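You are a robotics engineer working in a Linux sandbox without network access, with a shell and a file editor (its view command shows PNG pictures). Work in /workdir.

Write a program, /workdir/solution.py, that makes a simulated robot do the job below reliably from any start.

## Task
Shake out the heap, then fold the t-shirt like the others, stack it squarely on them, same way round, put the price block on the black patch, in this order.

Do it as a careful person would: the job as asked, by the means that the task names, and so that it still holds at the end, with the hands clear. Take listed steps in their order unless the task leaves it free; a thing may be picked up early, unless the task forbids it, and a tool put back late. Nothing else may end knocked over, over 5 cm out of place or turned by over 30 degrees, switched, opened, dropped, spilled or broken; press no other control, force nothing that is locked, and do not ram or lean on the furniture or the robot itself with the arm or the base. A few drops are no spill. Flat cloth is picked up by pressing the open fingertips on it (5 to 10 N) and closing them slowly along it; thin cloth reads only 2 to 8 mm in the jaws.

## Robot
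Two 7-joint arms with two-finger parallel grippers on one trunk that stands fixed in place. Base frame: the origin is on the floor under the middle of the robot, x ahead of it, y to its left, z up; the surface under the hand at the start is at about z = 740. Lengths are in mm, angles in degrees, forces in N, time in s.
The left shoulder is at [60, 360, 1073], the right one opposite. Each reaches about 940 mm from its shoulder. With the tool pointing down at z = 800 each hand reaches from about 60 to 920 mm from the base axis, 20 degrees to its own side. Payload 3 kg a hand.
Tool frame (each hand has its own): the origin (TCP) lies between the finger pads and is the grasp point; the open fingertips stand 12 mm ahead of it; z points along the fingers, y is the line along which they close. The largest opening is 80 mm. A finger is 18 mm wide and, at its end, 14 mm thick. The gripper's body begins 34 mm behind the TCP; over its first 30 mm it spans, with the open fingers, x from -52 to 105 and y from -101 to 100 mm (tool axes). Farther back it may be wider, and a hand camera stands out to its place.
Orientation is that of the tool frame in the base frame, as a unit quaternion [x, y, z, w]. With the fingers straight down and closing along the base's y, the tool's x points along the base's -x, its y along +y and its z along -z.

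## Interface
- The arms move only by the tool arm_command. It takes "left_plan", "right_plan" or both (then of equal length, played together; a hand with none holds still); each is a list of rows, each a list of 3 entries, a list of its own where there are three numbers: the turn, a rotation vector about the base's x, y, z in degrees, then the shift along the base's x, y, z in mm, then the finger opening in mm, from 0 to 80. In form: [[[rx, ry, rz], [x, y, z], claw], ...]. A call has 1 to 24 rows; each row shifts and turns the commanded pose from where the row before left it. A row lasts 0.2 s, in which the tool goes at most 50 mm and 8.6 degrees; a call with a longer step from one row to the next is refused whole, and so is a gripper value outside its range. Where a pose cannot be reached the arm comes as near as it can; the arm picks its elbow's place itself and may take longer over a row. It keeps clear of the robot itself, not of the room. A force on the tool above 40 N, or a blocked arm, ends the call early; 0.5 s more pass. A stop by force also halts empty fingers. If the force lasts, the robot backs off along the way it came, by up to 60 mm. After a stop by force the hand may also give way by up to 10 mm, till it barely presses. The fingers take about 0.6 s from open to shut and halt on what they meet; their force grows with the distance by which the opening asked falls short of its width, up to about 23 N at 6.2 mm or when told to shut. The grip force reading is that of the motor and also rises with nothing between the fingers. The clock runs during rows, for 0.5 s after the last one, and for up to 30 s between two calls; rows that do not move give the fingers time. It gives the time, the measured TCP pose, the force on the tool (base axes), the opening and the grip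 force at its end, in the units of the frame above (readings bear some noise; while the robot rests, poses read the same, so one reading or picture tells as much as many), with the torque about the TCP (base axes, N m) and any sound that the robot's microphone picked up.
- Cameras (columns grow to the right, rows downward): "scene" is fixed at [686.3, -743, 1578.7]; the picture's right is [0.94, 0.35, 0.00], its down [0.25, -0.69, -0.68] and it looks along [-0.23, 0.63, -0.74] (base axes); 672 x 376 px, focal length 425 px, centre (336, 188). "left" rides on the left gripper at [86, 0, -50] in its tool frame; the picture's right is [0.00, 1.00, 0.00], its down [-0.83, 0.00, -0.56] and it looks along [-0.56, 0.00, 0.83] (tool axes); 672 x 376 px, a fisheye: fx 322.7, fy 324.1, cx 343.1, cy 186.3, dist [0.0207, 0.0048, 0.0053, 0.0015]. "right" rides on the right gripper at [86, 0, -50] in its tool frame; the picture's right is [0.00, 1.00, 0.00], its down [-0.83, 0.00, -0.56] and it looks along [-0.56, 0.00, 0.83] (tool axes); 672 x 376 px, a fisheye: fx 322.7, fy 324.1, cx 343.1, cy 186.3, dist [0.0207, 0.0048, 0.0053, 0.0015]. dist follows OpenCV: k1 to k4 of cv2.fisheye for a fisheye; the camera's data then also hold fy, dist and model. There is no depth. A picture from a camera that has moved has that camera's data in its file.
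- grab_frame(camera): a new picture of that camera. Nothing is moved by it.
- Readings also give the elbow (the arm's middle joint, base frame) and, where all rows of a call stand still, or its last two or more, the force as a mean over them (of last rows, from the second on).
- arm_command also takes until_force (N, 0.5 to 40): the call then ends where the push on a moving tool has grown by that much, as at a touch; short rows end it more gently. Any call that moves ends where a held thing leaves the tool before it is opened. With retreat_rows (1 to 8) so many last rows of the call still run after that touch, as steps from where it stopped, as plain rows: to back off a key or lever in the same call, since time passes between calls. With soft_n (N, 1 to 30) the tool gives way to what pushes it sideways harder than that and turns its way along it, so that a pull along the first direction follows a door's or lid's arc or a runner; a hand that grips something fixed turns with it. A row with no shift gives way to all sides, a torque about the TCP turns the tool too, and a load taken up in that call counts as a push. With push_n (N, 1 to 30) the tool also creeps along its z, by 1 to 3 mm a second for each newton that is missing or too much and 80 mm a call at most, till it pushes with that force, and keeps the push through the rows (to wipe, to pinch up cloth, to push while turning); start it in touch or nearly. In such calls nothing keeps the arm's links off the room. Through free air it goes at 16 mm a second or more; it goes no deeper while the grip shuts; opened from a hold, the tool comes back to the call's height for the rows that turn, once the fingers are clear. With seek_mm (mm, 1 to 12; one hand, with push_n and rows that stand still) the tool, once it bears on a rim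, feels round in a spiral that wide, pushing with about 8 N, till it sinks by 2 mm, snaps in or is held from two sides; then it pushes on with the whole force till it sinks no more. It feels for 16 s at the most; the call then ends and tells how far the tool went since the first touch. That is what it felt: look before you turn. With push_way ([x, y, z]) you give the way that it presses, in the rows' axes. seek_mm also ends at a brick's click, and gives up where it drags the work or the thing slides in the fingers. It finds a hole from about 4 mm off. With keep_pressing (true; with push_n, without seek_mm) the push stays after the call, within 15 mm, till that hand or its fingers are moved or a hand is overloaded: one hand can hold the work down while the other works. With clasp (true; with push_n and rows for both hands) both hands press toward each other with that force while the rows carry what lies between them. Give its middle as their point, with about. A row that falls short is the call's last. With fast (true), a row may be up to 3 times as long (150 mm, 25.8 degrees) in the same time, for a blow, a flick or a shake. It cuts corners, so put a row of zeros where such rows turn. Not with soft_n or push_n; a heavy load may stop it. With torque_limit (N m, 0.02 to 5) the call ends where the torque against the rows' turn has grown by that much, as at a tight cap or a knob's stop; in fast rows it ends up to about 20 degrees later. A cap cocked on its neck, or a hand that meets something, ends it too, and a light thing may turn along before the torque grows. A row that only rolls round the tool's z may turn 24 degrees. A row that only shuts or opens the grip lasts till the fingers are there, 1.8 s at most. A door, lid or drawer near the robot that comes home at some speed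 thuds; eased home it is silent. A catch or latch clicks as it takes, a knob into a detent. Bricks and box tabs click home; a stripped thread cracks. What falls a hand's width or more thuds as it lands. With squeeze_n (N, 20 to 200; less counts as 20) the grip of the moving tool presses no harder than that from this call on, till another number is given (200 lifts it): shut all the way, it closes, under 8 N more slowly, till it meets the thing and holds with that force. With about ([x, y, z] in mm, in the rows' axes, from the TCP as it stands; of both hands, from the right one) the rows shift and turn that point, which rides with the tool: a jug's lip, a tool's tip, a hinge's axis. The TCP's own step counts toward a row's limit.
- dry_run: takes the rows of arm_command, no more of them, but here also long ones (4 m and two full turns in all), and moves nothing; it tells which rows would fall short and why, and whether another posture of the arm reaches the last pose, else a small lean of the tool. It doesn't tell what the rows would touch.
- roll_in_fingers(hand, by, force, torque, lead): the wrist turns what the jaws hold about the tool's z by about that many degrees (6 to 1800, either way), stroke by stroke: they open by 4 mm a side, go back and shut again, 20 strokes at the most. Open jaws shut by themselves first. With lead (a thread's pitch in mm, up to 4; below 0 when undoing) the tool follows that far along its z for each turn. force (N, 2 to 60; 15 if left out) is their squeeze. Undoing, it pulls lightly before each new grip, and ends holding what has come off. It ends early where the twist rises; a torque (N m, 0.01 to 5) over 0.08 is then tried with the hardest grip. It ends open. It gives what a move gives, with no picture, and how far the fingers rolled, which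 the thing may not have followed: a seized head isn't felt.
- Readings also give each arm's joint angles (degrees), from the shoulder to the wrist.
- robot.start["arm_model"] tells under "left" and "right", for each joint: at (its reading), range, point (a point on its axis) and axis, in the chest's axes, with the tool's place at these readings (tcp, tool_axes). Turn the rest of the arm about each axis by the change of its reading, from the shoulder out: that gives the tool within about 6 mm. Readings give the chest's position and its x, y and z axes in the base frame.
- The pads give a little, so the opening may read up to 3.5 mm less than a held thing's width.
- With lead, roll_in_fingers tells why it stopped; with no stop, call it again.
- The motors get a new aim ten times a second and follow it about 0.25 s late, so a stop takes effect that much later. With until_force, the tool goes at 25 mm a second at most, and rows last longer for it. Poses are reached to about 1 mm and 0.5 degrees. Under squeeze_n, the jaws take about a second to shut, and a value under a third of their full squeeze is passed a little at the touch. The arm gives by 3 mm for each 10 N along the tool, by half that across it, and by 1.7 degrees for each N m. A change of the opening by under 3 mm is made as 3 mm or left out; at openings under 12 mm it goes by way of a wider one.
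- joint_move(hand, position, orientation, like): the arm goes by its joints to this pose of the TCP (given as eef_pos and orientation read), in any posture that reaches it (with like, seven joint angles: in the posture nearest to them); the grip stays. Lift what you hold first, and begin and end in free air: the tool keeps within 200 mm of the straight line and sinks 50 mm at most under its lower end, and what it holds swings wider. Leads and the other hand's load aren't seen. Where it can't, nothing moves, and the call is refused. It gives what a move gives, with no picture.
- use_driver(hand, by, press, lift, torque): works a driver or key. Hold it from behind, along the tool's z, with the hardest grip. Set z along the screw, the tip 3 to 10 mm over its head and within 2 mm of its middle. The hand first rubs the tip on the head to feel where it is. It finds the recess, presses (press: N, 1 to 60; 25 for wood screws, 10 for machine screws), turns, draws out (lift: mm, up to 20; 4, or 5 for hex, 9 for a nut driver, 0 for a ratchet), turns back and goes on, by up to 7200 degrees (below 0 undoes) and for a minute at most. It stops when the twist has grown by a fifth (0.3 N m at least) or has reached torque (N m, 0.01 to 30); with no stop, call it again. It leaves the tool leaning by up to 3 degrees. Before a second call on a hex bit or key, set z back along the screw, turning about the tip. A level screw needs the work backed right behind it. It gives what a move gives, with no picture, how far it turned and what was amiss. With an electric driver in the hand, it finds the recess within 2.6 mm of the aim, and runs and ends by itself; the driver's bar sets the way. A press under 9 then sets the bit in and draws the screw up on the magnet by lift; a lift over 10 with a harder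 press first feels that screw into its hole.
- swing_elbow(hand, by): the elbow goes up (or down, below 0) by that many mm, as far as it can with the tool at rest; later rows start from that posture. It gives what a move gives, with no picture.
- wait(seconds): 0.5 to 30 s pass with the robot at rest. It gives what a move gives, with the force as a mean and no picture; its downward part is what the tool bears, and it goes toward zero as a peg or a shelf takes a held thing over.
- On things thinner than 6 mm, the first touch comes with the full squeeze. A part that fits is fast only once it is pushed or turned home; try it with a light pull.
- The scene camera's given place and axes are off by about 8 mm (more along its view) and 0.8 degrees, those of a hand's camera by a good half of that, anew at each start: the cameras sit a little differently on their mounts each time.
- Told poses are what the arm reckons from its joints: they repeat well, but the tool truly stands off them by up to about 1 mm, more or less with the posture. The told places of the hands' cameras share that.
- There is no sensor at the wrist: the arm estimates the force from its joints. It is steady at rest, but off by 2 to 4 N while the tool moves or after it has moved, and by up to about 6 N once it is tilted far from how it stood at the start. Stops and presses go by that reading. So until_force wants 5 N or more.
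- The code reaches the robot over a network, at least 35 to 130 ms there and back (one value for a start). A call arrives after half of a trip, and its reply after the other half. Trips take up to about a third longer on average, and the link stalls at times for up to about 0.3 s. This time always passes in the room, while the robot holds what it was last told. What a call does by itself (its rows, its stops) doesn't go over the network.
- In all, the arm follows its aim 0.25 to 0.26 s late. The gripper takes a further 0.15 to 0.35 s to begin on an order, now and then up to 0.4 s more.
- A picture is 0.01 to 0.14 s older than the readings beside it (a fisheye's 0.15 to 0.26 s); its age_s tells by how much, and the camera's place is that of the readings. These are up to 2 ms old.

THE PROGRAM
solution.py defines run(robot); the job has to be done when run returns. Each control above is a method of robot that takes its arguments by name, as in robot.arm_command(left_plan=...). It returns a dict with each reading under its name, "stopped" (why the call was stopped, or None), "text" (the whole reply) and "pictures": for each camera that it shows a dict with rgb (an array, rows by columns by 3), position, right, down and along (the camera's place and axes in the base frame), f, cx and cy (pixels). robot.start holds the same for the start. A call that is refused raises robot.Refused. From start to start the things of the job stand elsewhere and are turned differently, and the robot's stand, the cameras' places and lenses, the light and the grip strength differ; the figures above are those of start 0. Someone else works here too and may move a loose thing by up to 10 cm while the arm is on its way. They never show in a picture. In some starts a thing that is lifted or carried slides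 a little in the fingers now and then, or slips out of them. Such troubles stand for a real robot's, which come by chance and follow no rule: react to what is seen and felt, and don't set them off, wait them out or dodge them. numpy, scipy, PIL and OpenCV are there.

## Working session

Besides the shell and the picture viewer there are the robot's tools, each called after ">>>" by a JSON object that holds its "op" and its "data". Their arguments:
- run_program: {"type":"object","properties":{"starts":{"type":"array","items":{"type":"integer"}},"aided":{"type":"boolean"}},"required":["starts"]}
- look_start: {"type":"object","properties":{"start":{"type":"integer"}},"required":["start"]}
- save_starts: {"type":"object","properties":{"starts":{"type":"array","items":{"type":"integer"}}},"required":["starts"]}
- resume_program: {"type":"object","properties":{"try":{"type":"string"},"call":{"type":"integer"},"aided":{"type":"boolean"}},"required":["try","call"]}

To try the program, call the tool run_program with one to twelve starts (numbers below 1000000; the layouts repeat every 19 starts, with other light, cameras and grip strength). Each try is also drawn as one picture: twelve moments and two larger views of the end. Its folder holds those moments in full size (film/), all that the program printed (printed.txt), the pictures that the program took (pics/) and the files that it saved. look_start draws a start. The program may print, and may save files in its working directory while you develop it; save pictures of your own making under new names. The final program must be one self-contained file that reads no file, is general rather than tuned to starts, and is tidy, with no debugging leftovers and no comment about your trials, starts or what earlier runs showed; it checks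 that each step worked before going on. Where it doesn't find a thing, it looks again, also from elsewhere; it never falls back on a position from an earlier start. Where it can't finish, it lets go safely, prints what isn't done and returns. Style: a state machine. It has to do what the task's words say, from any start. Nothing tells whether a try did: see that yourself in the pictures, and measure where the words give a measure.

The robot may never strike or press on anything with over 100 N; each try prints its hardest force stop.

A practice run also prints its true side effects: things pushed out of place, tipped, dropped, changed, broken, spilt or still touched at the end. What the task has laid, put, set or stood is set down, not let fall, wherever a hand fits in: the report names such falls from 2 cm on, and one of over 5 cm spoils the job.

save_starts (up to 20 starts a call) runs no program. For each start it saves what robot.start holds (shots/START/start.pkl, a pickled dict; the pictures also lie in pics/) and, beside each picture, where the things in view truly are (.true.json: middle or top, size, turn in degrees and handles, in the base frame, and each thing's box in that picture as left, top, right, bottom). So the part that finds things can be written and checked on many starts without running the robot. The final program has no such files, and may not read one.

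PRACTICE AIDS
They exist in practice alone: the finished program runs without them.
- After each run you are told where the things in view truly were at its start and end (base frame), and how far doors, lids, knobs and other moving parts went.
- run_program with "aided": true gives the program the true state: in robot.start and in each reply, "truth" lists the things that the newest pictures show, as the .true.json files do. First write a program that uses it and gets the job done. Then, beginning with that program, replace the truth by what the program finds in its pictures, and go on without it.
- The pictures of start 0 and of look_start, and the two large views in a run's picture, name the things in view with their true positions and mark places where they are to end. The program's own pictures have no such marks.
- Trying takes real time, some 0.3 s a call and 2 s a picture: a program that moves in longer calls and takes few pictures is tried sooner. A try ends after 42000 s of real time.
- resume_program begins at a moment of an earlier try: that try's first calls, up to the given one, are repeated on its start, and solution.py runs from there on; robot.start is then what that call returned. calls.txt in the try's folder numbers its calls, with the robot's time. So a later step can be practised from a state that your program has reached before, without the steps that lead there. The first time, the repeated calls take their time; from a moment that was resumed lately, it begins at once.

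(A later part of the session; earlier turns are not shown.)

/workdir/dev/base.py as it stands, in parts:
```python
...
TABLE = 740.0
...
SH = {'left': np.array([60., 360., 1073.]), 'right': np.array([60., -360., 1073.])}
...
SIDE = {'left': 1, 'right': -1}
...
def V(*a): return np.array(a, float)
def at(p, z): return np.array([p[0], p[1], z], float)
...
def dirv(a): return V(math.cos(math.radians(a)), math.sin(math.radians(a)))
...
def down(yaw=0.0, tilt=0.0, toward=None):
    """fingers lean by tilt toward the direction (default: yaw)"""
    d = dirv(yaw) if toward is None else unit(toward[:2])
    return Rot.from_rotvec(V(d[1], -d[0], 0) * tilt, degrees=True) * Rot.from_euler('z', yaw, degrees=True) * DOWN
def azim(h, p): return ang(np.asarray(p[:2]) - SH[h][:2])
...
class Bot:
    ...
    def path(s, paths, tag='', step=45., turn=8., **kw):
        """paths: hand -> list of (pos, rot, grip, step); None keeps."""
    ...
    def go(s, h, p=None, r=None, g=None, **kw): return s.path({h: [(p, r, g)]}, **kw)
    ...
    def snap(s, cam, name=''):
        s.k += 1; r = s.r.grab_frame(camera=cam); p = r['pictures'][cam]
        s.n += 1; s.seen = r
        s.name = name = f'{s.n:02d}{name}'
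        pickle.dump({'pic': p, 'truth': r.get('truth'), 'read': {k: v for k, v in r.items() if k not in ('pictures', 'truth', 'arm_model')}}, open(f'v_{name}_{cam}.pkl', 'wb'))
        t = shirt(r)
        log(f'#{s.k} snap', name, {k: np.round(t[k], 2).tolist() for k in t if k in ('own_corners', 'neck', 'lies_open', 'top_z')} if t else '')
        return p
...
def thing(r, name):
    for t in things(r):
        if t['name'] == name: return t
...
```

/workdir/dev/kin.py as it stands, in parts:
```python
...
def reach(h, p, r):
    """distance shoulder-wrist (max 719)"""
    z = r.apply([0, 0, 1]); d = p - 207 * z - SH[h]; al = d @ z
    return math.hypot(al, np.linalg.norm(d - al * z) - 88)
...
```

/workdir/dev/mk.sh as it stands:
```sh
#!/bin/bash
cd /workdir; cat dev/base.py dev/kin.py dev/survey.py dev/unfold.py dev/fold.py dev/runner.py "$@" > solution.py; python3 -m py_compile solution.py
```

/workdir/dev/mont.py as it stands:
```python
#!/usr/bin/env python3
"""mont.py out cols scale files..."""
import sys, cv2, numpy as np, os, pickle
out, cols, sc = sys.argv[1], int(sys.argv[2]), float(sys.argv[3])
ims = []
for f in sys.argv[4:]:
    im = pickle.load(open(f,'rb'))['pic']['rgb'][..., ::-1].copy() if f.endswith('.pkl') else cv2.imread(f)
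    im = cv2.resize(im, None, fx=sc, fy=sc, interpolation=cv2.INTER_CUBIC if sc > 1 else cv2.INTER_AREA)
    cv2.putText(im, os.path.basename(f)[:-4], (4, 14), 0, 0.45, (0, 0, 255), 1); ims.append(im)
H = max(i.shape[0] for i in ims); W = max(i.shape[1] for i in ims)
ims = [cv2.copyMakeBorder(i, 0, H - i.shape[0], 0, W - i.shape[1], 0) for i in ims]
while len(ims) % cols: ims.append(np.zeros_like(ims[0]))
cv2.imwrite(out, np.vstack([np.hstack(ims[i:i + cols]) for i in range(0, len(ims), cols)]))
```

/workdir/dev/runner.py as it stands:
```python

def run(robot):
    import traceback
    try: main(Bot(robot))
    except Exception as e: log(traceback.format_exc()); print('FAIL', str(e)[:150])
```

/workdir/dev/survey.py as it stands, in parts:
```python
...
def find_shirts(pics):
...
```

```bash
cd /workdir; cut -c1-250 runs/022_start2/log.txt; python3 dev/mont.py /tmp/z.png 2 1 runs/022_start2/v_*.pkl
```

```text
#1 [3s sim 121.0] to | l [507.9, 174.3, 949.4] F[-0.7, -0.3, 0.3] w40.1 g0.1 E[119, 338, 1393] q[26, -3, -5, 146, 17, 27, -76] | r [527.2, -146.1, 950.4] F[-0.7, -1.0, 0.4] w39.8 g0.0 E[141, -323, 1387] q[40, 1, -16, 140, 19, 31, -89]
#2 [25s sim 123.7] pinch down | l [487.8, 91.4, 757.5] F[-2.0, 0.5, 3.6] w40.3 g0.1 E[270, 264, 1304] q[20, 31, 13, 140, 18, -2, -71] | r [506.7, -67.5, 758.2] F[-2.3, -0.2, 5.3] w39.8 g0.0 E[252, -219, 1297] q[36, 32, 2, 130, 48, 8, -106]
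#3 [66s sim 125.3] pinch shut | l [489.0, 91.5, 758.8] F[0.2, -0.3, 6.9] w4.7 g37.3 E[269, 264, 1305] q[20, 30, 13, 140, 17, -2, -70] | r [508.6, -66.9, 760.2] F[1.1, 0.2, 8.2] w5.8 g36.7 E[251, -219, 1298] q[36, 32, 1, 130, 47, 9, -106]
#4 [86s sim 126.0] grip | l [489.0, 91.5, 758.8] F[0.1, -0.2, 6.9] w4.7 g37.1 E[269, 264, 1305] q[20, 30, 13, 140, 17, -2, -70] | r [508.6, -66.9, 760.2] F[0.8, 0.1, 8.3] w5.8 g36.9 E[251, -219, 1298] q[36, 32, 1, 130, 47, 9, -106]
#5 [166s sim 131.3] lift | l [476.4, 89.3, 973.9] F[-2.3, -0.5, -1.5] w4.5 g37.0 E[103, 325, 1395] q[21, -5, 12, 144, 13, 30, -62] | r [494.5, -70.4, 974.5] F[-1.7, -0.5, -2.2] w5.4 g37.0 E[127, -319, 1390] q[48, -1, -15, 138, 15, 32, -76]
#6 snap 01hang {'top_z': 982.0, 'own_corners': [[545.0, -58.0, 817.0], [523.0, 85.0, 799.0], [498.0, -14.0, 871.0], [484.0, 39.0, 868.0]], 'lies_open': 0.12, 'neck': [495.0, 10.0, 789.0]}
#7 snap 02hang {'top_z': 982.0, 'own_corners': [[541.0, -58.0, 815.0], [518.0, 84.0, 798.0], [496.0, -14.0, 871.0], [481.0, 39.0, 868.0]], 'lies_open': 0.11, 'neck': [488.0, 9.0, 789.0]}
#8 [208s sim 135.1] lay | l [667.9, 110.1, 766.8] F[-0.7, 1.4, 1.7] w4.7 g36.7 E[322, 277, 1249] q[16, 43, 7, 108, 11, 18, -74] | r [686.8, -48.6, 769.0] F[-1.5, 1.9, 8.0] w5.4 g36.8 E[306, -203, 1220] q[35, 49, -10, 95, 35, 30, -96]
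#9 snap 03laid {'top_z': 780.0, 'own_corners': [[627.0, -52.0, 743.0], [594.0, 101.0, 751.0], [651.0, 7.0, 745.0], [621.0, 50.0, 760.0]], 'lies_open': 0.26, 'neck': [554.0, 6.0, 742.0]}
#10 [291s sim 143.5] off | l [674.8, 191.8, 900.2] F[-0.4, 0.1, -0.8] w29.5 g0.1 E[261, 324, 1328] q[7, 24, 7, 116, 12, 31, -80] | r [693.1, -129.3, 899.2] F[-0.8, 0.4, 0.1] w30.4 g0.1 E[265, -251, 1303] q[34, 31, -17, 104, 30, 40, -98]
#11 [294s sim 147.5] view | l [443.4, 428.4, 1019.9] F[0.0, 0.3, 0.7] w29.5 g0.1 E[5, 362, 1395] q[-5, -24, -5, 152, -3, 53, 2] | r [596.3, 31.1, 1008.0] F[0.3, 0.1, 0.4] w79.9 g0.0 E[262, -160, 1234] q[53, 47, -29, 59, 18, 103, -8]
#12 snap 04flipped {'top_z': 795.0, 'own_corners': [[626.0, -52.0, 743.0], [584.0, 99.0, 751.0], [649.0, 6.0, 745.0], [617.0, 48.0, 760.0]], 'lies_open': 0.28, 'neck': [549.0, 0.0, 742.0]}
#13 snap 05end {'top_z': 795.0, 'own_corners': [[626.0, -52.0, 743.0], [584.0, 99.0, 751.0], [649.0, 6.0, 745.0], [617.0, 48.0, 760.0]], 'lies_open': 0.28, 'neck': [549.0, 0.0, 742.0]}
{'name': 'green t-shirt', 'centre': [656.0, 28.0, 756.0], 'corners': [[533.0, 75.0, 745.0], [589.0, -76.0, 751.0], [730.0, -40.0, 758.0], [691.0, 131.0, 758.0]], 'top_z': 795.0, 'own_corners': [[626.0, -52.0, 743.0], [584.0, 99.0, 751.0], [649.0, 6.0
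```

View /tmp/z.png

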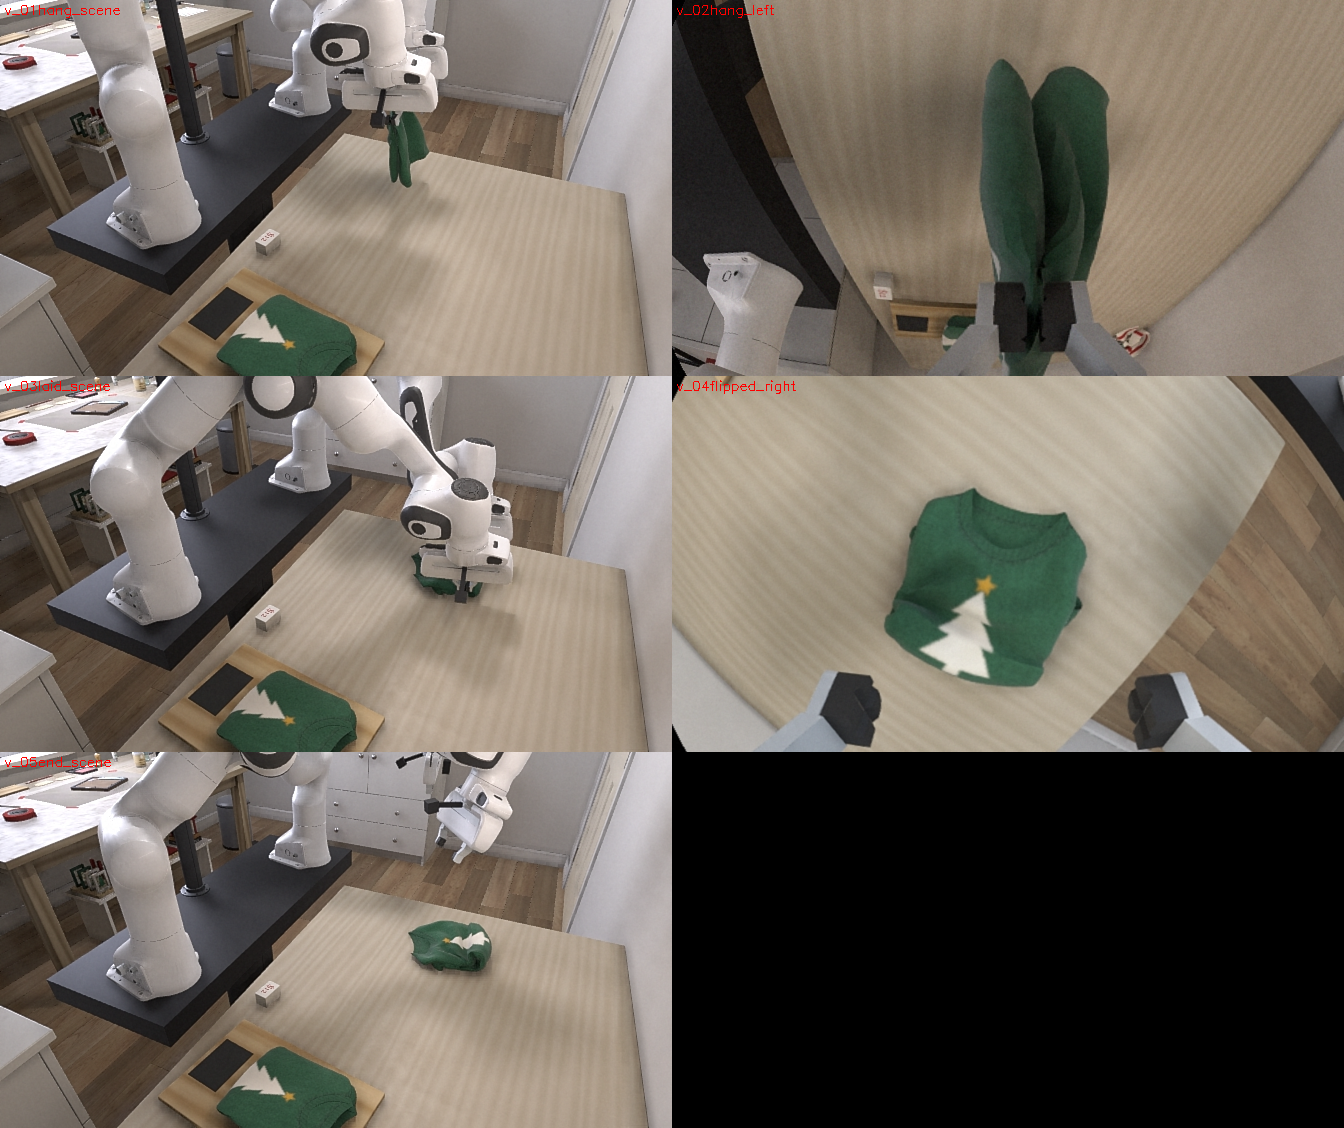

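```bash
cd /workdir
cat > dev/e20.py <<'EOF'

def look2(h, c, height, lean=8, yaw=None):
    yaw = azim(h, c) if yaw is None else yaw
    for l in range(lean, 60, 2):
        r = down(yaw, l + 3 - 34); p = at(c[:2] - dirv(yaw) * height * math.tan(math.radians(l)), TABLE + height) - r.apply([86, 0, -50])
        if reach(h, p, r) < 690: break
    return p, r
def main(b):
    b.path({h: [(V(440, 250 * SIDE[h], 1200), down(0))] for h in SH}); pics = [b.snap(h, 'far') for h in SH]
    b.path({h: [(V(400, 250 * SIDE[h], 1200), down(0, -25))] for h in SH}); pics += [b.snap(h, 'near') for h in SH]
    heap, pile, _ = find_shirts(pics); heap = heap.mean(0); pile = pile.mean(0)
    c = pile - dirv(azim('right', pile)) * 40
    b.path({'right': [look2('right', c, 400)], 'left': [(V(440, 350, 1100), down(0))]}); b.snap('right', 'board')
    t = thing(b.seen, 'price block') or thing(b.r.start, 'price block')
    b.go('right', *look2('right', V(*t['centre'][:2]), 280, 6)); b.snap('right', 'block')
    b.path({'right': [(V(440, -350, 1100), down(0))], 'left': [look2('left', heap, 380, 10)]}); b.snap('left', 'heap')
EOF
dev/mk.sh dev/e20.py
```

```text
(no output)
```

>>> {"op": "run_program", "data": {"starts": [19,20,21,22,23,24,25,26,27,28], "aided": true}}

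```text
start 19: the program ran to its end; ended at 14 s after 12 calls; force stops 0; side effects: none; picture: runs/023_start19/film.png
truly, at the start (base frame, mm): green t-shirt middle [748.0, 158.0, 775.0], its own corners (two of the hem, then the upper outer ends) [[649.0, 172.0, 742.0], [728.0, 127.0, 741.0], [791.0, 66.0, 741.0], [750.0, 262.0, 741.0]], the middle of its top edge [853.0, 161.0, 748.0], 23% lying open; price block middle [343.0, -235.0, 755.0], turned -92.0 degrees; black patch top [413.0, -412.0, 754.0], turned -90.0 degrees; folded green t-shirt middle [578.0, -417.0, 782.0], turned -89.0 degrees; folded green t-shirt middle [584.0, -411.0, 762.0], turned -92.0 degrees; pine display board middle [533.0, -413.0, 747.0], turned -90.0 degrees
truly, at the end (base frame, mm): green t-shirt middle [748.0, 158.0, 775.0], its own corners (two of the hem, then the upper outer ends) [[649.0, 172.0, 742.0], [728.0, 127.0, 741.0], [791.0, 66.0, 741.0], [750.0, 262.0, 741.0]], the middle of its top edge [853.0, 161.0, 748.0], 23% lying open; price block middle [343.0, -235.0, 755.0], turned -92.0 degrees; black patch top [413.0, -412.0, 754.0], turned -90.0 degrees; folded green t-shirt middle [578.0, -417.0, 782.0], turned -89.0 degrees; pine display board middle [533.0, -413.0, 747.0], turned -90.0 degrees; folded green t-shirt middle [584.0, -411.0, 762.0], turned -92.0 degrees

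start 20: the program ran to its end; ended at 14 s after 12 calls; force stops 0; side effects: none; picture: runs/023_start20/film.png
truly, at the start (base frame, mm): green t-shirt middle [677.0, 442.0, 775.0], its own corners (two of the hem, then the upper outer ends) [[641.0, 349.0, 742.0], [703.0, 416.0, 741.0], [776.0, 464.0, 741.0], [577.0, 467.0, 741.0]], the middle of its top edge [698.0, 545.0, 748.0], 23% lying open; price block middle [630.0, -193.0, 755.0], turned -63.0 degrees; black patch top [780.0, -320.0, 754.0], turned -46.0 degrees; folded green t-shirt middle [901.0, -207.0, 782.0], turned -44.0 degrees; pine display board middle [866.0, -236.0, 747.0], turned -46.0 degrees; folded green t-shirt middle [902.0, -199.0, 762.0], turned -47.0 degrees
truly, at the end (base frame, mm): green t-shirt middle [677.0, 442.0, 775.0], its own corners (two of the hem, then the upper outer ends) [[641.0, 349.0, 742.0], [703.0, 416.0, 741.0], [776.0, 464.0, 741.0], [577.0, 467.0, 741.0]], the middle of its top edge [698.0, 545.0, 748.0], 23% lying open; price block middle [630.0, -193.0, 755.0], turned -63.0 degrees; black patch top [780.0, -320.0, 754.0], turned -46.0 degrees

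start 21: the program ran to its end; ended at 12 s after 12 calls; force stops 0; side effects: none; picture: runs/023_start21/film.png
truly, at the start (base frame, mm): green t-shirt middle [664.0, 80.0, 775.0], its own corners (two of the hem, then the upper outer ends) [[580.0, 27.0, 742.0], [669.0, 44.0, 741.0], [756.0, 38.0, 741.0], [599.0, 161.0, 741.0]], the middle of its top edge [743.0, 150.0, 748.0], 23% lying open; price block middle [315.0, -329.0, 755.0], turned -98.0 degrees; black patch top [337.0, -526.0, 754.0], turned -98.0 degrees; folded green t-shirt middle [499.0, -553.0, 782.0], turned -97.0 degrees; folded green t-shirt middle [504.0, -549.0, 762.0], turned -99.0 degrees; pine display board middle [455.0, -543.0, 747.0], turned -98.0 degrees
truly, at the end (base frame, mm): green t-shirt middle [664.0, 80.0, 775.0], its own corners (two of the hem, then the upper outer ends) [[580.0, 27.0, 742.0], [669.0, 44.0, 741.0], [756.0, 38.0, 741.0], [599.0, 161.0, 741.0]], the middle of its top edge [743.0, 150.0, 748.0], 23% lying open; price block middle [315.0, -329.0, 755.0], turned -98.0 degrees; black patch top [337.0, -526.0, 754.0], turned -98.0 degrees; folded green t-shirt middle [499.0, -553.0, 782.0], turned -97.0 degrees; folded green t-shirt middle [504.0, -549.0, 762.0], turned -99.0 degrees; pine display board middle [455.0, -543.0, 747.0], turned -98.0 degrees

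start 22: the program ran to its end; ended at 13 s after 12 calls; force stops 0; side effects: none; picture: runs/023_start22/film.png
truly, at the start (base frame, mm): green t-shirt middle [660.0, 389.0, 775.0], its own corners (two of the hem, then the upper outer ends) [[617.0, 299.0, 742.0], [683.0, 362.0, 741.0], [760.0, 403.0, 741.0], [562.0, 423.0, 741.0]], the middle of its top edge [689.0, 490.0, 748.0], 23% lying open; price block middle [616.0, -195.0, 755.0], turned -60.0 degrees; black patch top [835.0, -304.0, 754.0], turned -35.0 degrees; folded green t-shirt middle [934.0, -172.0, 782.0], turned -34.0 degrees; pine display board middle [904.0, -206.0, 747.0], turned -35.0 degrees; folded green t-shirt middle [930.0, -162.0, 762.0], turned -37.0 degrees
truly, at the end (base frame, mm): green t-shirt middle [660.0, 389.0, 775.0], its own corners (two of the hem, then the upper outer ends) [[617.0, 299.0, 742.0], [683.0, 362.0, 741.0], [760.0, 403.0, 741.0], [562.0, 423.0, 741.0]], the middle of its top edge [689.0, 490.0, 748.0], 23% lying open; price block middle [616.0, -195.0, 755.0], turned -60.0 degrees; black patch top [835.0, -304.0, 754.0], turned -35.0 degrees

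start 23: the program ran to its end; ended at 12 s after 12 calls; force stops 0; side effects: none; picture: runs/023_start23/film.png
truly, at the start (base frame, mm): green t-shirt middle [679.0, 406.0, 775.0], its own corners (two of the hem, then the upper outer ends) [[628.0, 319.0, 742.0], [700.0, 376.0, 741.0], [780.0, 411.0, 741.0], [583.0, 447.0, 741.0]], the middle of its top edge [716.0, 504.0, 748.0], 22% lying open; price block middle [648.0, -203.0, 755.0], turned -49.0 degrees; black patch top [805.0, -335.0, 754.0], turned -39.0 degrees; folded green t-shirt middle [913.0, -210.0, 782.0], turned -38.0 degrees; pine display board middle [881.0, -242.0, 747.0], turned -39.0 degrees; folded green t-shirt middle [910.0, -200.0, 762.0], turned -41.0 degrees
truly, at the end (base frame, mm): green t-shirt middle [679.0, 406.0, 775.0], its own corners (two of the hem, then the upper outer ends) [[628.0, 319.0, 742.0], [700.0, 376.0, 741.0], [780.0, 411.0, 741.0], [583.0, 447.0, 741.0]], the middle of its top edge [716.0, 504.0, 748.0], 22% lying open; price block middle [648.0, -203.0, 755.0], turned -49.0 degrees; black patch top [805.0, -335.0, 754.0], turned -39.0 degrees

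start 24: the program ran to its end; ended at 11 s after 12 calls; force stops 0; side effects: none; picture: runs/023_start24/film.png
truly, at the start (base frame, mm): green t-shirt middle [683.0, 422.0, 775.0], its own corners (two of the hem, then the upper outer ends) [[608.0, 356.0, 742.0], [693.0, 387.0, 741.0], [781.0, 395.0, 741.0], [605.0, 491.0, 741.0]], the middle of its top edge [749.0, 503.0, 748.0], 22% lying open; price block middle [653.0, -217.0, 755.0], turned -40.0 degrees; black patch top [831.0, -316.0, 754.0], turned -41.0 degrees; pine display board middle [910.0, -225.0, 747.0], turned -41.0 degrees; folded green t-shirt middle [942.0, -193.0, 782.0], turned -39.0 degrees; folded green t-shirt middle [940.0, -184.0, 762.0], turned -42.0 degrees
truly, at the end (base frame, mm): green t-shirt middle [683.0, 422.0, 775.0], its own corners (two of the hem, then the upper outer ends) [[608.0, 356.0, 742.0], [693.0, 387.0, 741.0], [781.0, 395.0, 741.0], [605.0, 491.0, 741.0]], the middle of its top edge [749.0, 503.0, 748.0], 22% lying open; price block middle [653.0, -217.0, 755.0], turned -40.0 degrees; black patch top [831.0, -316.0, 754.0], turned -41.0 degrees

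start 25: the program ran to its end; ended at 11 s after 12 calls; force stops 0; side effects: none; picture: runs/023_start25/film.png
truly, at the start (base frame, mm): green t-shirt middle [795.0, 184.0, 775.0], its own corners (two of the hem, then the upper outer ends) [[695.0, 177.0, 742.0], [782.0, 150.0, 741.0], [856.0, 103.0, 741.0], [776.0, 286.0, 741.0]], the middle of its top edge [897.0, 208.0, 748.0], 22% lying open; price block middle [303.0, -232.0, 755.0], turned -89.0 degrees; black patch top [342.0, -414.0, 754.0], turned -96.0 degrees; folded green t-shirt middle [505.0, -435.0, 782.0], turned -95.0 degrees; folded green t-shirt middle [511.0, -431.0, 762.0], turned -97.0 degrees; pine display board middle [461.0, -427.0, 747.0], turned -96.0 degrees
truly, at the end (base frame, mm): green t-shirt middle [795.0, 184.0, 775.0], its own corners (two of the hem, then the upper outer ends) [[695.0, 177.0, 742.0], [782.0, 150.0, 741.0], [856.0, 103.0, 741.0], [776.0, 286.0, 741.0]], the middle of its top edge [897.0, 208.0, 748.0], 22% lying open; price block middle [303.0, -232.0, 755.0], turned -89.0 degrees; black patch top [342.0, -414.0, 754.0], turned -96.0 degrees; folded green t-shirt middle [505.0, -435.0, 782.0], turned -95.0 degrees; folded green t-shirt middle [511.0, -431.0, 762.0], turned -97.0 degrees; pine display board middle [461.0, -427.0, 747.0], turned -96.0 degrees

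start 26: the program ran to its end; ended at 13 s after 12 calls; force stops 0; side effects: none; picture: runs/023_start26/film.png
truly, at the start (base frame, mm): green t-shirt middle [718.0, 173.0, 775.0], its own corners (two of the hem, then the upper outer ends) [[619.0, 163.0, 742.0], [707.0, 139.0, 741.0], [782.0, 95.0, 741.0], [695.0, 275.0, 741.0]], the middle of its top edge [819.0, 202.0, 748.0], 23% lying open; price block middle [366.0, -252.0, 755.0], turned -103.0 degrees; black patch top [405.0, -427.0, 754.0], turned -96.0 degrees; folded green t-shirt middle [569.0, -448.0, 782.0], turned -95.0 degrees; folded green t-shirt middle [574.0, -444.0, 762.0], turned -97.0 degrees; pine display board middle [524.0, -440.0, 747.0], turned -96.0 degrees
truly, at the end (base frame, mm): green t-shirt middle [718.0, 173.0, 775.0], its own corners (two of the hem, then the upper outer ends) [[619.0, 163.0, 742.0], [707.0, 139.0, 741.0], [782.0, 95.0, 741.0], [695.0, 275.0, 741.0]], the middle of its top edge [819.0, 202.0, 748.0], 23% lying open; price block middle [366.0, -252.0, 755.0], turned -103.0 degrees; black patch top [405.0, -427.0, 754.0], turned -96.0 degrees; folded green t-shirt middle [569.0, -448.0, 782.0], turned -95.0 degrees; pine display board middle [524.0, -440.0, 747.0], turned -96.0 degrees; folded green t-shirt middle [574.0, -444.0, 762.0], turned -97.0 degrees

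start 27: the program ran to its end; ended at 12 s after 12 calls; force stops 0; side effects: none; picture: runs/023_start27/film.png
truly, at the start (base frame, mm): green t-shirt middle [678.0, 419.0, 775.0], its own corners (two of the hem, then the upper outer ends) [[634.0, 330.0, 742.0], [701.0, 391.0, 741.0], [779.0, 432.0, 741.0], [580.0, 454.0, 741.0]], the middle of its top edge [708.0, 520.0, 748.0], 23% lying open; price block middle [631.0, -215.0, 755.0], turned -20.0 degrees; black patch top [800.0, -281.0, 754.0], turned -54.0 degrees
truly, at the end (base frame, mm): green t-shirt middle [678.0, 419.0, 775.0], its own corners (two of the hem, then the upper outer ends) [[634.0, 330.0, 742.0], [701.0, 391.0, 741.0], [779.0, 432.0, 741.0], [580.0, 454.0, 741.0]], the middle of its top edge [708.0, 520.0, 748.0], 23% lying open; price block middle [631.0, -215.0, 755.0], turned -20.0 degrees; black patch top [800.0, -281.0, 754.0], turned -54.0 degrees

start 28: the program ran to its end; ended at 11 s after 12 calls; force stops 0; side effects: none; picture: runs/023_start28/film.png
truly, at the start (base frame, mm): green t-shirt middle [602.0, 368.0, 775.0], its own corners (two of the hem, then the upper outer ends) [[552.0, 282.0, 742.0], [623.0, 339.0, 741.0], [703.0, 374.0, 741.0], [506.0, 409.0, 741.0]], the middle of its top edge [638.0, 467.0, 748.0], 23% lying open; price block middle [621.0, -187.0, 755.0], turned -49.0 degrees; black patch top [825.0, -307.0, 754.0], turned -43.0 degrees; folded green t-shirt middle [940.0, -189.0, 782.0], turned -42.0 degrees; pine display board middle [907.0, -219.0, 747.0], turned -43.0 degrees; folded green t-shirt middle [941.0, -181.0, 762.0], turned -44.0 degrees
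truly, at the end (base frame, mm): green t-shirt middle [602.0, 368.0, 775.0], its own corners (two of the hem, then the upper outer ends) [[552.0, 282.0, 742.0], [623.0, 339.0, 741.0], [703.0, 374.0, 741.0], [506.0, 409.0, 741.0]], the middle of its top edge [638.0, 467.0, 748.0], 23% lying open; price block middle [621.0, -187.0, 755.0], turned -49.0 degrees; black patch top [825.0, -307.0, 754.0], turned -43.0 degrees
```

```bash
cd /workdir; ls runs | tail -12; ls runs/023_start19; head -c 300 solution.py
```

```text
021_start2
022_start2
023_start19
023_start20
023_start21
023_start22
023_start23
023_start24
023_start25
023_start26
023_start27
023_start28
calls.txt
film
film.png
log.txt
pics
printed.txt
solution.py
v_01far_left.pkl
v_02far_right.pkl
v_03near_left.pkl
v_04near_right.pkl
v_05board_right.pkl
v_06block_right.pkl
v_07heap_left.pkl
import time, json, pickle, math
import numpy as np, cv2
from scipy.spatial.transform import Rotation as Rot
from scipy import ndimage as ndi

TABLE = 740.0
DOWN = Rot.from_quat([0, 1, 0, 0])
SH = {'left': np.array([60., 360., 1073.]), 'right': np.array([60., -360., 1073.])}
```

>>> {"op": "run_program", "data": {"starts": [29,30,31,32,33,34,35,36,37], "aided": true}}

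```text
start 29: the program ran to its end; ended at 12 s after 12 calls; force stops 0; side effects: none; picture: runs/024_start29/film.png
truly, at the start (base frame, mm): green t-shirt middle [646.0, 500.0, 775.0], its own corners (two of the hem, then the upper outer ends) [[610.0, 407.0, 742.0], [672.0, 474.0, 741.0], [745.0, 522.0, 741.0], [545.0, 526.0, 741.0]], the middle of its top edge [667.0, 603.0, 748.0], 22% lying open; price block middle [633.0, -149.0, 755.0], turned -56.0 degrees; black patch top [810.0, -255.0, 754.0], turned -41.0 degrees
truly, at the end (base frame, mm): green t-shirt middle [646.0, 500.0, 775.0], its own corners (two of the hem, then the upper outer ends) [[610.0, 407.0, 742.0], [672.0, 474.0, 741.0], [745.0, 522.0, 741.0], [545.0, 526.0, 741.0]], the middle of its top edge [667.0, 603.0, 748.0], 22% lying open; price block middle [633.0, -149.0, 755.0], turned -56.0 degrees; black patch top [810.0, -255.0, 754.0], turned -41.0 degrees

start 30: the program ran to its end; ended at 11 s after 12 calls; force stops 0; side effects: none; picture: runs/024_start30/film.png
truly, at the start (base frame, mm): green t-shirt middle [747.0, 156.0, 775.0], its own corners (two of the hem, then the upper outer ends) [[647.0, 149.0, 742.0], [734.0, 122.0, 741.0], [808.0, 75.0, 741.0], [728.0, 258.0, 741.0]], the middle of its top edge [849.0, 179.0, 748.0], 22% lying open; price block middle [296.0, -247.0, 755.0], turned -76.0 degrees; black patch top [383.0, -473.0, 754.0], turned -84.0 degrees; folded green t-shirt middle [548.0, -461.0, 782.0], turned -83.0 degrees; folded green t-shirt middle [553.0, -452.0, 762.0], turned -86.0 degrees; pine display board middle [503.0, -461.0, 747.0], turned -84.0 degrees
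truly, at the end (base frame, mm): green t-shirt middle [747.0, 156.0, 775.0], its own corners (two of the hem, then the upper outer ends) [[647.0, 149.0, 742.0], [734.0, 122.0, 741.0], [808.0, 75.0, 741.0], [728.0, 258.0, 741.0]], the middle of its top edge [849.0, 179.0, 748.0], 22% lying open; price block middle [296.0, -247.0, 755.0], turned -76.0 degrees; black patch top [383.0, -473.0, 754.0], turned -84.0 degrees; folded green t-shirt middle [548.0, -461.0, 782.0], turned -83.0 degrees; folded green t-shirt middle [553.0, -452.0, 762.0], turned -86.0 degrees; pine display board middle [503.0, -461.0, 747.0], turned -84.0 degrees

start 31: the program ran to its end; ended at 10 s after 12 calls; force stops 0; side effects: none; picture: runs/024_start31/film.png
truly, at the start (base frame, mm): green t-shirt middle [708.0, 174.0, 775.0], its own corners (two of the hem, then the upper outer ends) [[609.0, 186.0, 742.0], [689.0, 143.0, 741.0], [753.0, 83.0, 741.0], [708.0, 278.0, 741.0]], the middle of its top edge [813.0, 179.0, 748.0], 22% lying open; price block middle [370.0, -248.0, 755.0], turned -96.0 degrees; black patch top [404.0, -445.0, 754.0], turned -94.0 degrees; folded green t-shirt middle [568.0, -460.0, 782.0], turned -93.0 degrees; folded green t-shirt middle [574.0, -455.0, 762.0], turned -95.0 degrees; pine display board middle [523.0, -453.0, 747.0], turned -94.0 degrees
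truly, at the end (base frame, mm): green t-shirt middle [708.0, 174.0, 775.0], its own corners (two of the hem, then the upper outer ends) [[609.0, 186.0, 742.0], [689.0, 143.0, 741.0], [753.0, 83.0, 741.0], [708.0, 278.0, 741.0]], the middle of its top edge [813.0, 179.0, 748.0], 22% lying open; price block middle [370.0, -248.0, 755.0], turned -96.0 degrees; black patch top [404.0, -445.0, 754.0], turned -94.0 degrees; folded green t-shirt middle [568.0, -460.0, 782.0], turned -93.0 degrees; pine display board middle [523.0, -453.0, 747.0], turned -94.0 degrees; folded green t-shirt middle [574.0, -455.0, 762.0], turned -95.0 degrees

start 32: the program ran to its end; ended at 12 s after 12 calls; force stops 0; side effects: none; picture: runs/024_start32/film.png
truly, at the start (base frame, mm): green t-shirt middle [719.0, 116.0, 775.0], its own corners (two of the hem, then the upper outer ends) [[625.0, 81.0, 742.0], [717.0, 80.0, 741.0], [801.0, 55.0, 741.0], [672.0, 208.0, 741.0]], the middle of its top edge [810.0, 168.0, 748.0], 23% lying open; price block middle [359.0, -289.0, 755.0], turned -106.0 degrees; black patch top [392.0, -460.0, 754.0], turned -91.0 degrees; folded green t-shirt middle [557.0, -467.0, 782.0], turned -90.0 degrees; folded green t-shirt middle [563.0, -462.0, 762.0], turned -92.0 degrees; pine display board middle [512.0, -463.0, 747.0], turned -91.0 degrees
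truly, at the end (base frame, mm): green t-shirt middle [719.0, 116.0, 775.0], its own corners (two of the hem, then the upper outer ends) [[625.0, 81.0, 742.0], [717.0, 80.0, 741.0], [801.0, 55.0, 741.0], [672.0, 208.0, 741.0]], the middle of its top edge [810.0, 168.0, 748.0], 23% lying open; price block middle [359.0, -289.0, 755.0], turned -106.0 degrees; black patch top [392.0, -460.0, 754.0], turned -91.0 degrees; folded green t-shirt middle [557.0, -467.0, 782.0], turned -90.0 degrees; folded green t-shirt middle [563.0, -462.0, 762.0], turned -92.0 degrees; pine display board middle [512.0, -463.0, 747.0], turned -91.0 degrees

start 33: the program ran to its end; ended at 11 s after 12 calls; force stops 0; side effects: none; picture: runs/024_start33/film.png
truly, at the start (base frame, mm): green t-shirt middle [764.0, 182.0, 775.0], its own corners (two of the hem, then the upper outer ends) [[663.0, 184.0, 742.0], [748.0, 150.0, 741.0], [817.0, 97.0, 741.0], [753.0, 286.0, 741.0]], the middle of its top edge [867.0, 198.0, 748.0], 23% lying open; price block middle [294.0, -251.0, 755.0], turned -108.0 degrees; black patch top [359.0, -447.0, 754.0], turned -94.0 degrees; folded green t-shirt middle [524.0, -462.0, 782.0], turned -93.0 degrees; folded green t-shirt middle [529.0, -457.0, 762.0], turned -95.0 degrees; pine display board middle [479.0, -455.0, 747.0], turned -94.0 degrees
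truly, at the end (base frame, mm): green t-shirt middle [764.0, 182.0, 775.0], its own corners (two of the hem, then the upper outer ends) [[663.0, 184.0, 742.0], [748.0, 150.0, 741.0], [817.0, 97.0, 741.0], [753.0, 286.0, 741.0]], the middle of its top edge [867.0, 198.0, 748.0], 23% lying open; price block middle [294.0, -251.0, 755.0], turned -108.0 degrees; black patch top [359.0, -447.0, 754.0], turned -94.0 degrees; folded green t-shirt middle [524.0, -462.0, 782.0], turned -93.0 degrees; folded green t-shirt middle [529.0, -457.0, 762.0], turned -95.0 degrees; pine display board middle [479.0, -455.0, 747.0], turned -94.0 degrees

start 34: the program ran to its end; ended at 10 s after 12 calls; force stops 0; side effects: none; picture: runs/024_start34/film.png
truly, at the start (base frame, mm): green t-shirt middle [654.0, 406.0, 775.0], its own corners (two of the hem, then the upper outer ends) [[594.0, 326.0, 742.0], [671.0, 374.0, 741.0], [755.0, 400.0, 741.0], [563.0, 458.0, 741.0]], the middle of its top edge [701.0, 500.0, 748.0], 23% lying open; price block middle [647.0, -201.0, 755.0], turned -23.0 degrees; black patch top [827.0, -314.0, 754.0], turned -35.0 degrees; folded green t-shirt middle [925.0, -181.0, 782.0], turned -34.0 degrees; pine display board middle [896.0, -216.0, 747.0], turned -35.0 degrees; folded green t-shirt middle [921.0, -172.0, 762.0], turned -37.0 degrees
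truly, at the end (base frame, mm): green t-shirt middle [654.0, 406.0, 775.0], its own corners (two of the hem, then the upper outer ends) [[594.0, 326.0, 742.0], [671.0, 374.0, 741.0], [755.0, 400.0, 741.0], [563.0, 458.0, 741.0]], the middle of its top edge [701.0, 500.0, 748.0], 23% lying open; price block middle [647.0, -201.0, 755.0], turned -23.0 degrees; black patch top [827.0, -314.0, 754.0], turned -35.0 degrees

start 35: the program ran to its end; ended at 14 s after 12 calls; force stops 0; side effects: none; picture: runs/024_start35/film.png
truly, at the start (base frame, mm): green t-shirt middle [713.0, -103.0, 775.0], its own corners (two of the hem, then the upper outer ends) [[622.0, -144.0, 742.0], [713.0, -139.0, 741.0], [798.0, -157.0, 741.0], [659.0, -14.0, 741.0]], the middle of its top edge [800.0, -44.0, 748.0], 23% lying open; price block middle [294.0, -484.0, 755.0], turned -96.0 degrees; black patch top [345.0, -668.0, 754.0], turned -90.0 degrees; folded green t-shirt middle [511.0, -670.0, 782.0], turned -88.0 degrees; pine display board middle [465.0, -667.0, 747.0], turned -90.0 degrees; folded green t-shirt middle [517.0, -665.0, 762.0], turned -91.0 degrees
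truly, at the end (base frame, mm): green t-shirt middle [713.0, -103.0, 775.0], its own corners (two of the hem, then the upper outer ends) [[622.0, -144.0, 742.0], [713.0, -139.0, 741.0], [798.0, -157.0, 741.0], [659.0, -14.0, 741.0]], the middle of its top edge [800.0, -44.0, 748.0], 23% lying open; price block middle [294.0, -484.0, 755.0], turned -96.0 degrees; black patch top [345.0, -668.0, 754.0], turned -90.0 degrees

start 36: the program ran to its end; ended at 14 s after 12 calls; force stops 0; side effects: none; picture: runs/024_start36/film.png
truly, at the start (base frame, mm): green t-shirt middle [649.0, 357.0, 775.0], its own corners (two of the hem, then the upper outer ends) [[629.0, 259.0, 742.0], [678.0, 336.0, 741.0], [743.0, 395.0, 741.0], [545.0, 366.0, 741.0]], the middle of its top edge [653.0, 462.0, 748.0], 22% lying open; price block middle [640.0, -222.0, 755.0], turned -42.0 degrees; black patch top [793.0, -296.0, 754.0], turned -47.0 degrees; folded green t-shirt middle [915.0, -186.0, 782.0], turned -45.0 degrees; pine display board middle [880.0, -214.0, 747.0], turned -47.0 degrees; folded green t-shirt middle [916.0, -178.0, 762.0], turned -48.0 degrees
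truly, at the end (base frame, mm): green t-shirt middle [649.0, 357.0, 775.0], its own corners (two of the hem, then the upper outer ends) [[629.0, 259.0, 742.0], [678.0, 336.0, 741.0], [743.0, 395.0, 741.0], [545.0, 366.0, 741.0]], the middle of its top edge [653.0, 462.0, 748.0], 22% lying open; price block middle [640.0, -222.0, 755.0], turned -42.0 degrees; black patch top [793.0, -296.0, 754.0], turned -47.0 degrees

start 37: the program ran to its end; ended at 11 s after 12 calls; force stops 0; side effects: none; picture: runs/024_start37/film.png
truly, at the start (base frame, mm): green t-shirt middle [644.0, 549.0, 775.0], its own corners (two of the hem, then the upper outer ends) [[594.0, 463.0, 742.0], [665.0, 520.0, 741.0], [745.0, 555.0, 741.0], [549.0, 590.0, 741.0]], the middle of its top edge [681.0, 647.0, 748.0], 23% lying open; price block middle [629.0, -55.0, 755.0], turned -34.0 degrees; black patch top [764.0, -170.0, 754.0], turned -49.0 degrees; desk lamp middle [736.0, -651.0, 1088.0], turned -135.0 degrees; desk lamp switch middle [754.0, -735.0, 882.0], slid to -0.0 (shut 0.0, open 2.0)
truly, at the end (base frame, mm): green t-shirt middle [644.0, 549.0, 775.0], its own corners (two of the hem, then the upper outer ends) [[594.0, 463.0, 742.0], [665.0, 520.0, 741.0], [745.0, 555.0, 741.0], [549.0, 590.0, 741.0]], the middle of its top edge [681.0, 647.0, 748.0], 23% lying open; price block middle [629.0, -55.0, 755.0], turned -34.0 degrees; black patch top [764.0, -170.0, 754.0], turned -49.0 degrees
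truly, parts that move: desk lamp switch slides from 0 (shut) to 2 (open) mm: -0 at the start, -0 to -0 on the way, -0 at the end
```

```bash
cd /workdir
python3 dev/mont.py /tmp/z.png 4 0.6 $(for s in 19 20 21 22 27 28; do echo runs/023_start$s/v_05* runs/023_start$s/v_06*; done) $(for s in 29 35 36 37; do echo runs/024_start$s/v_05* runs/024_start$s/v_06*; done)
```

```text
(no output)
```

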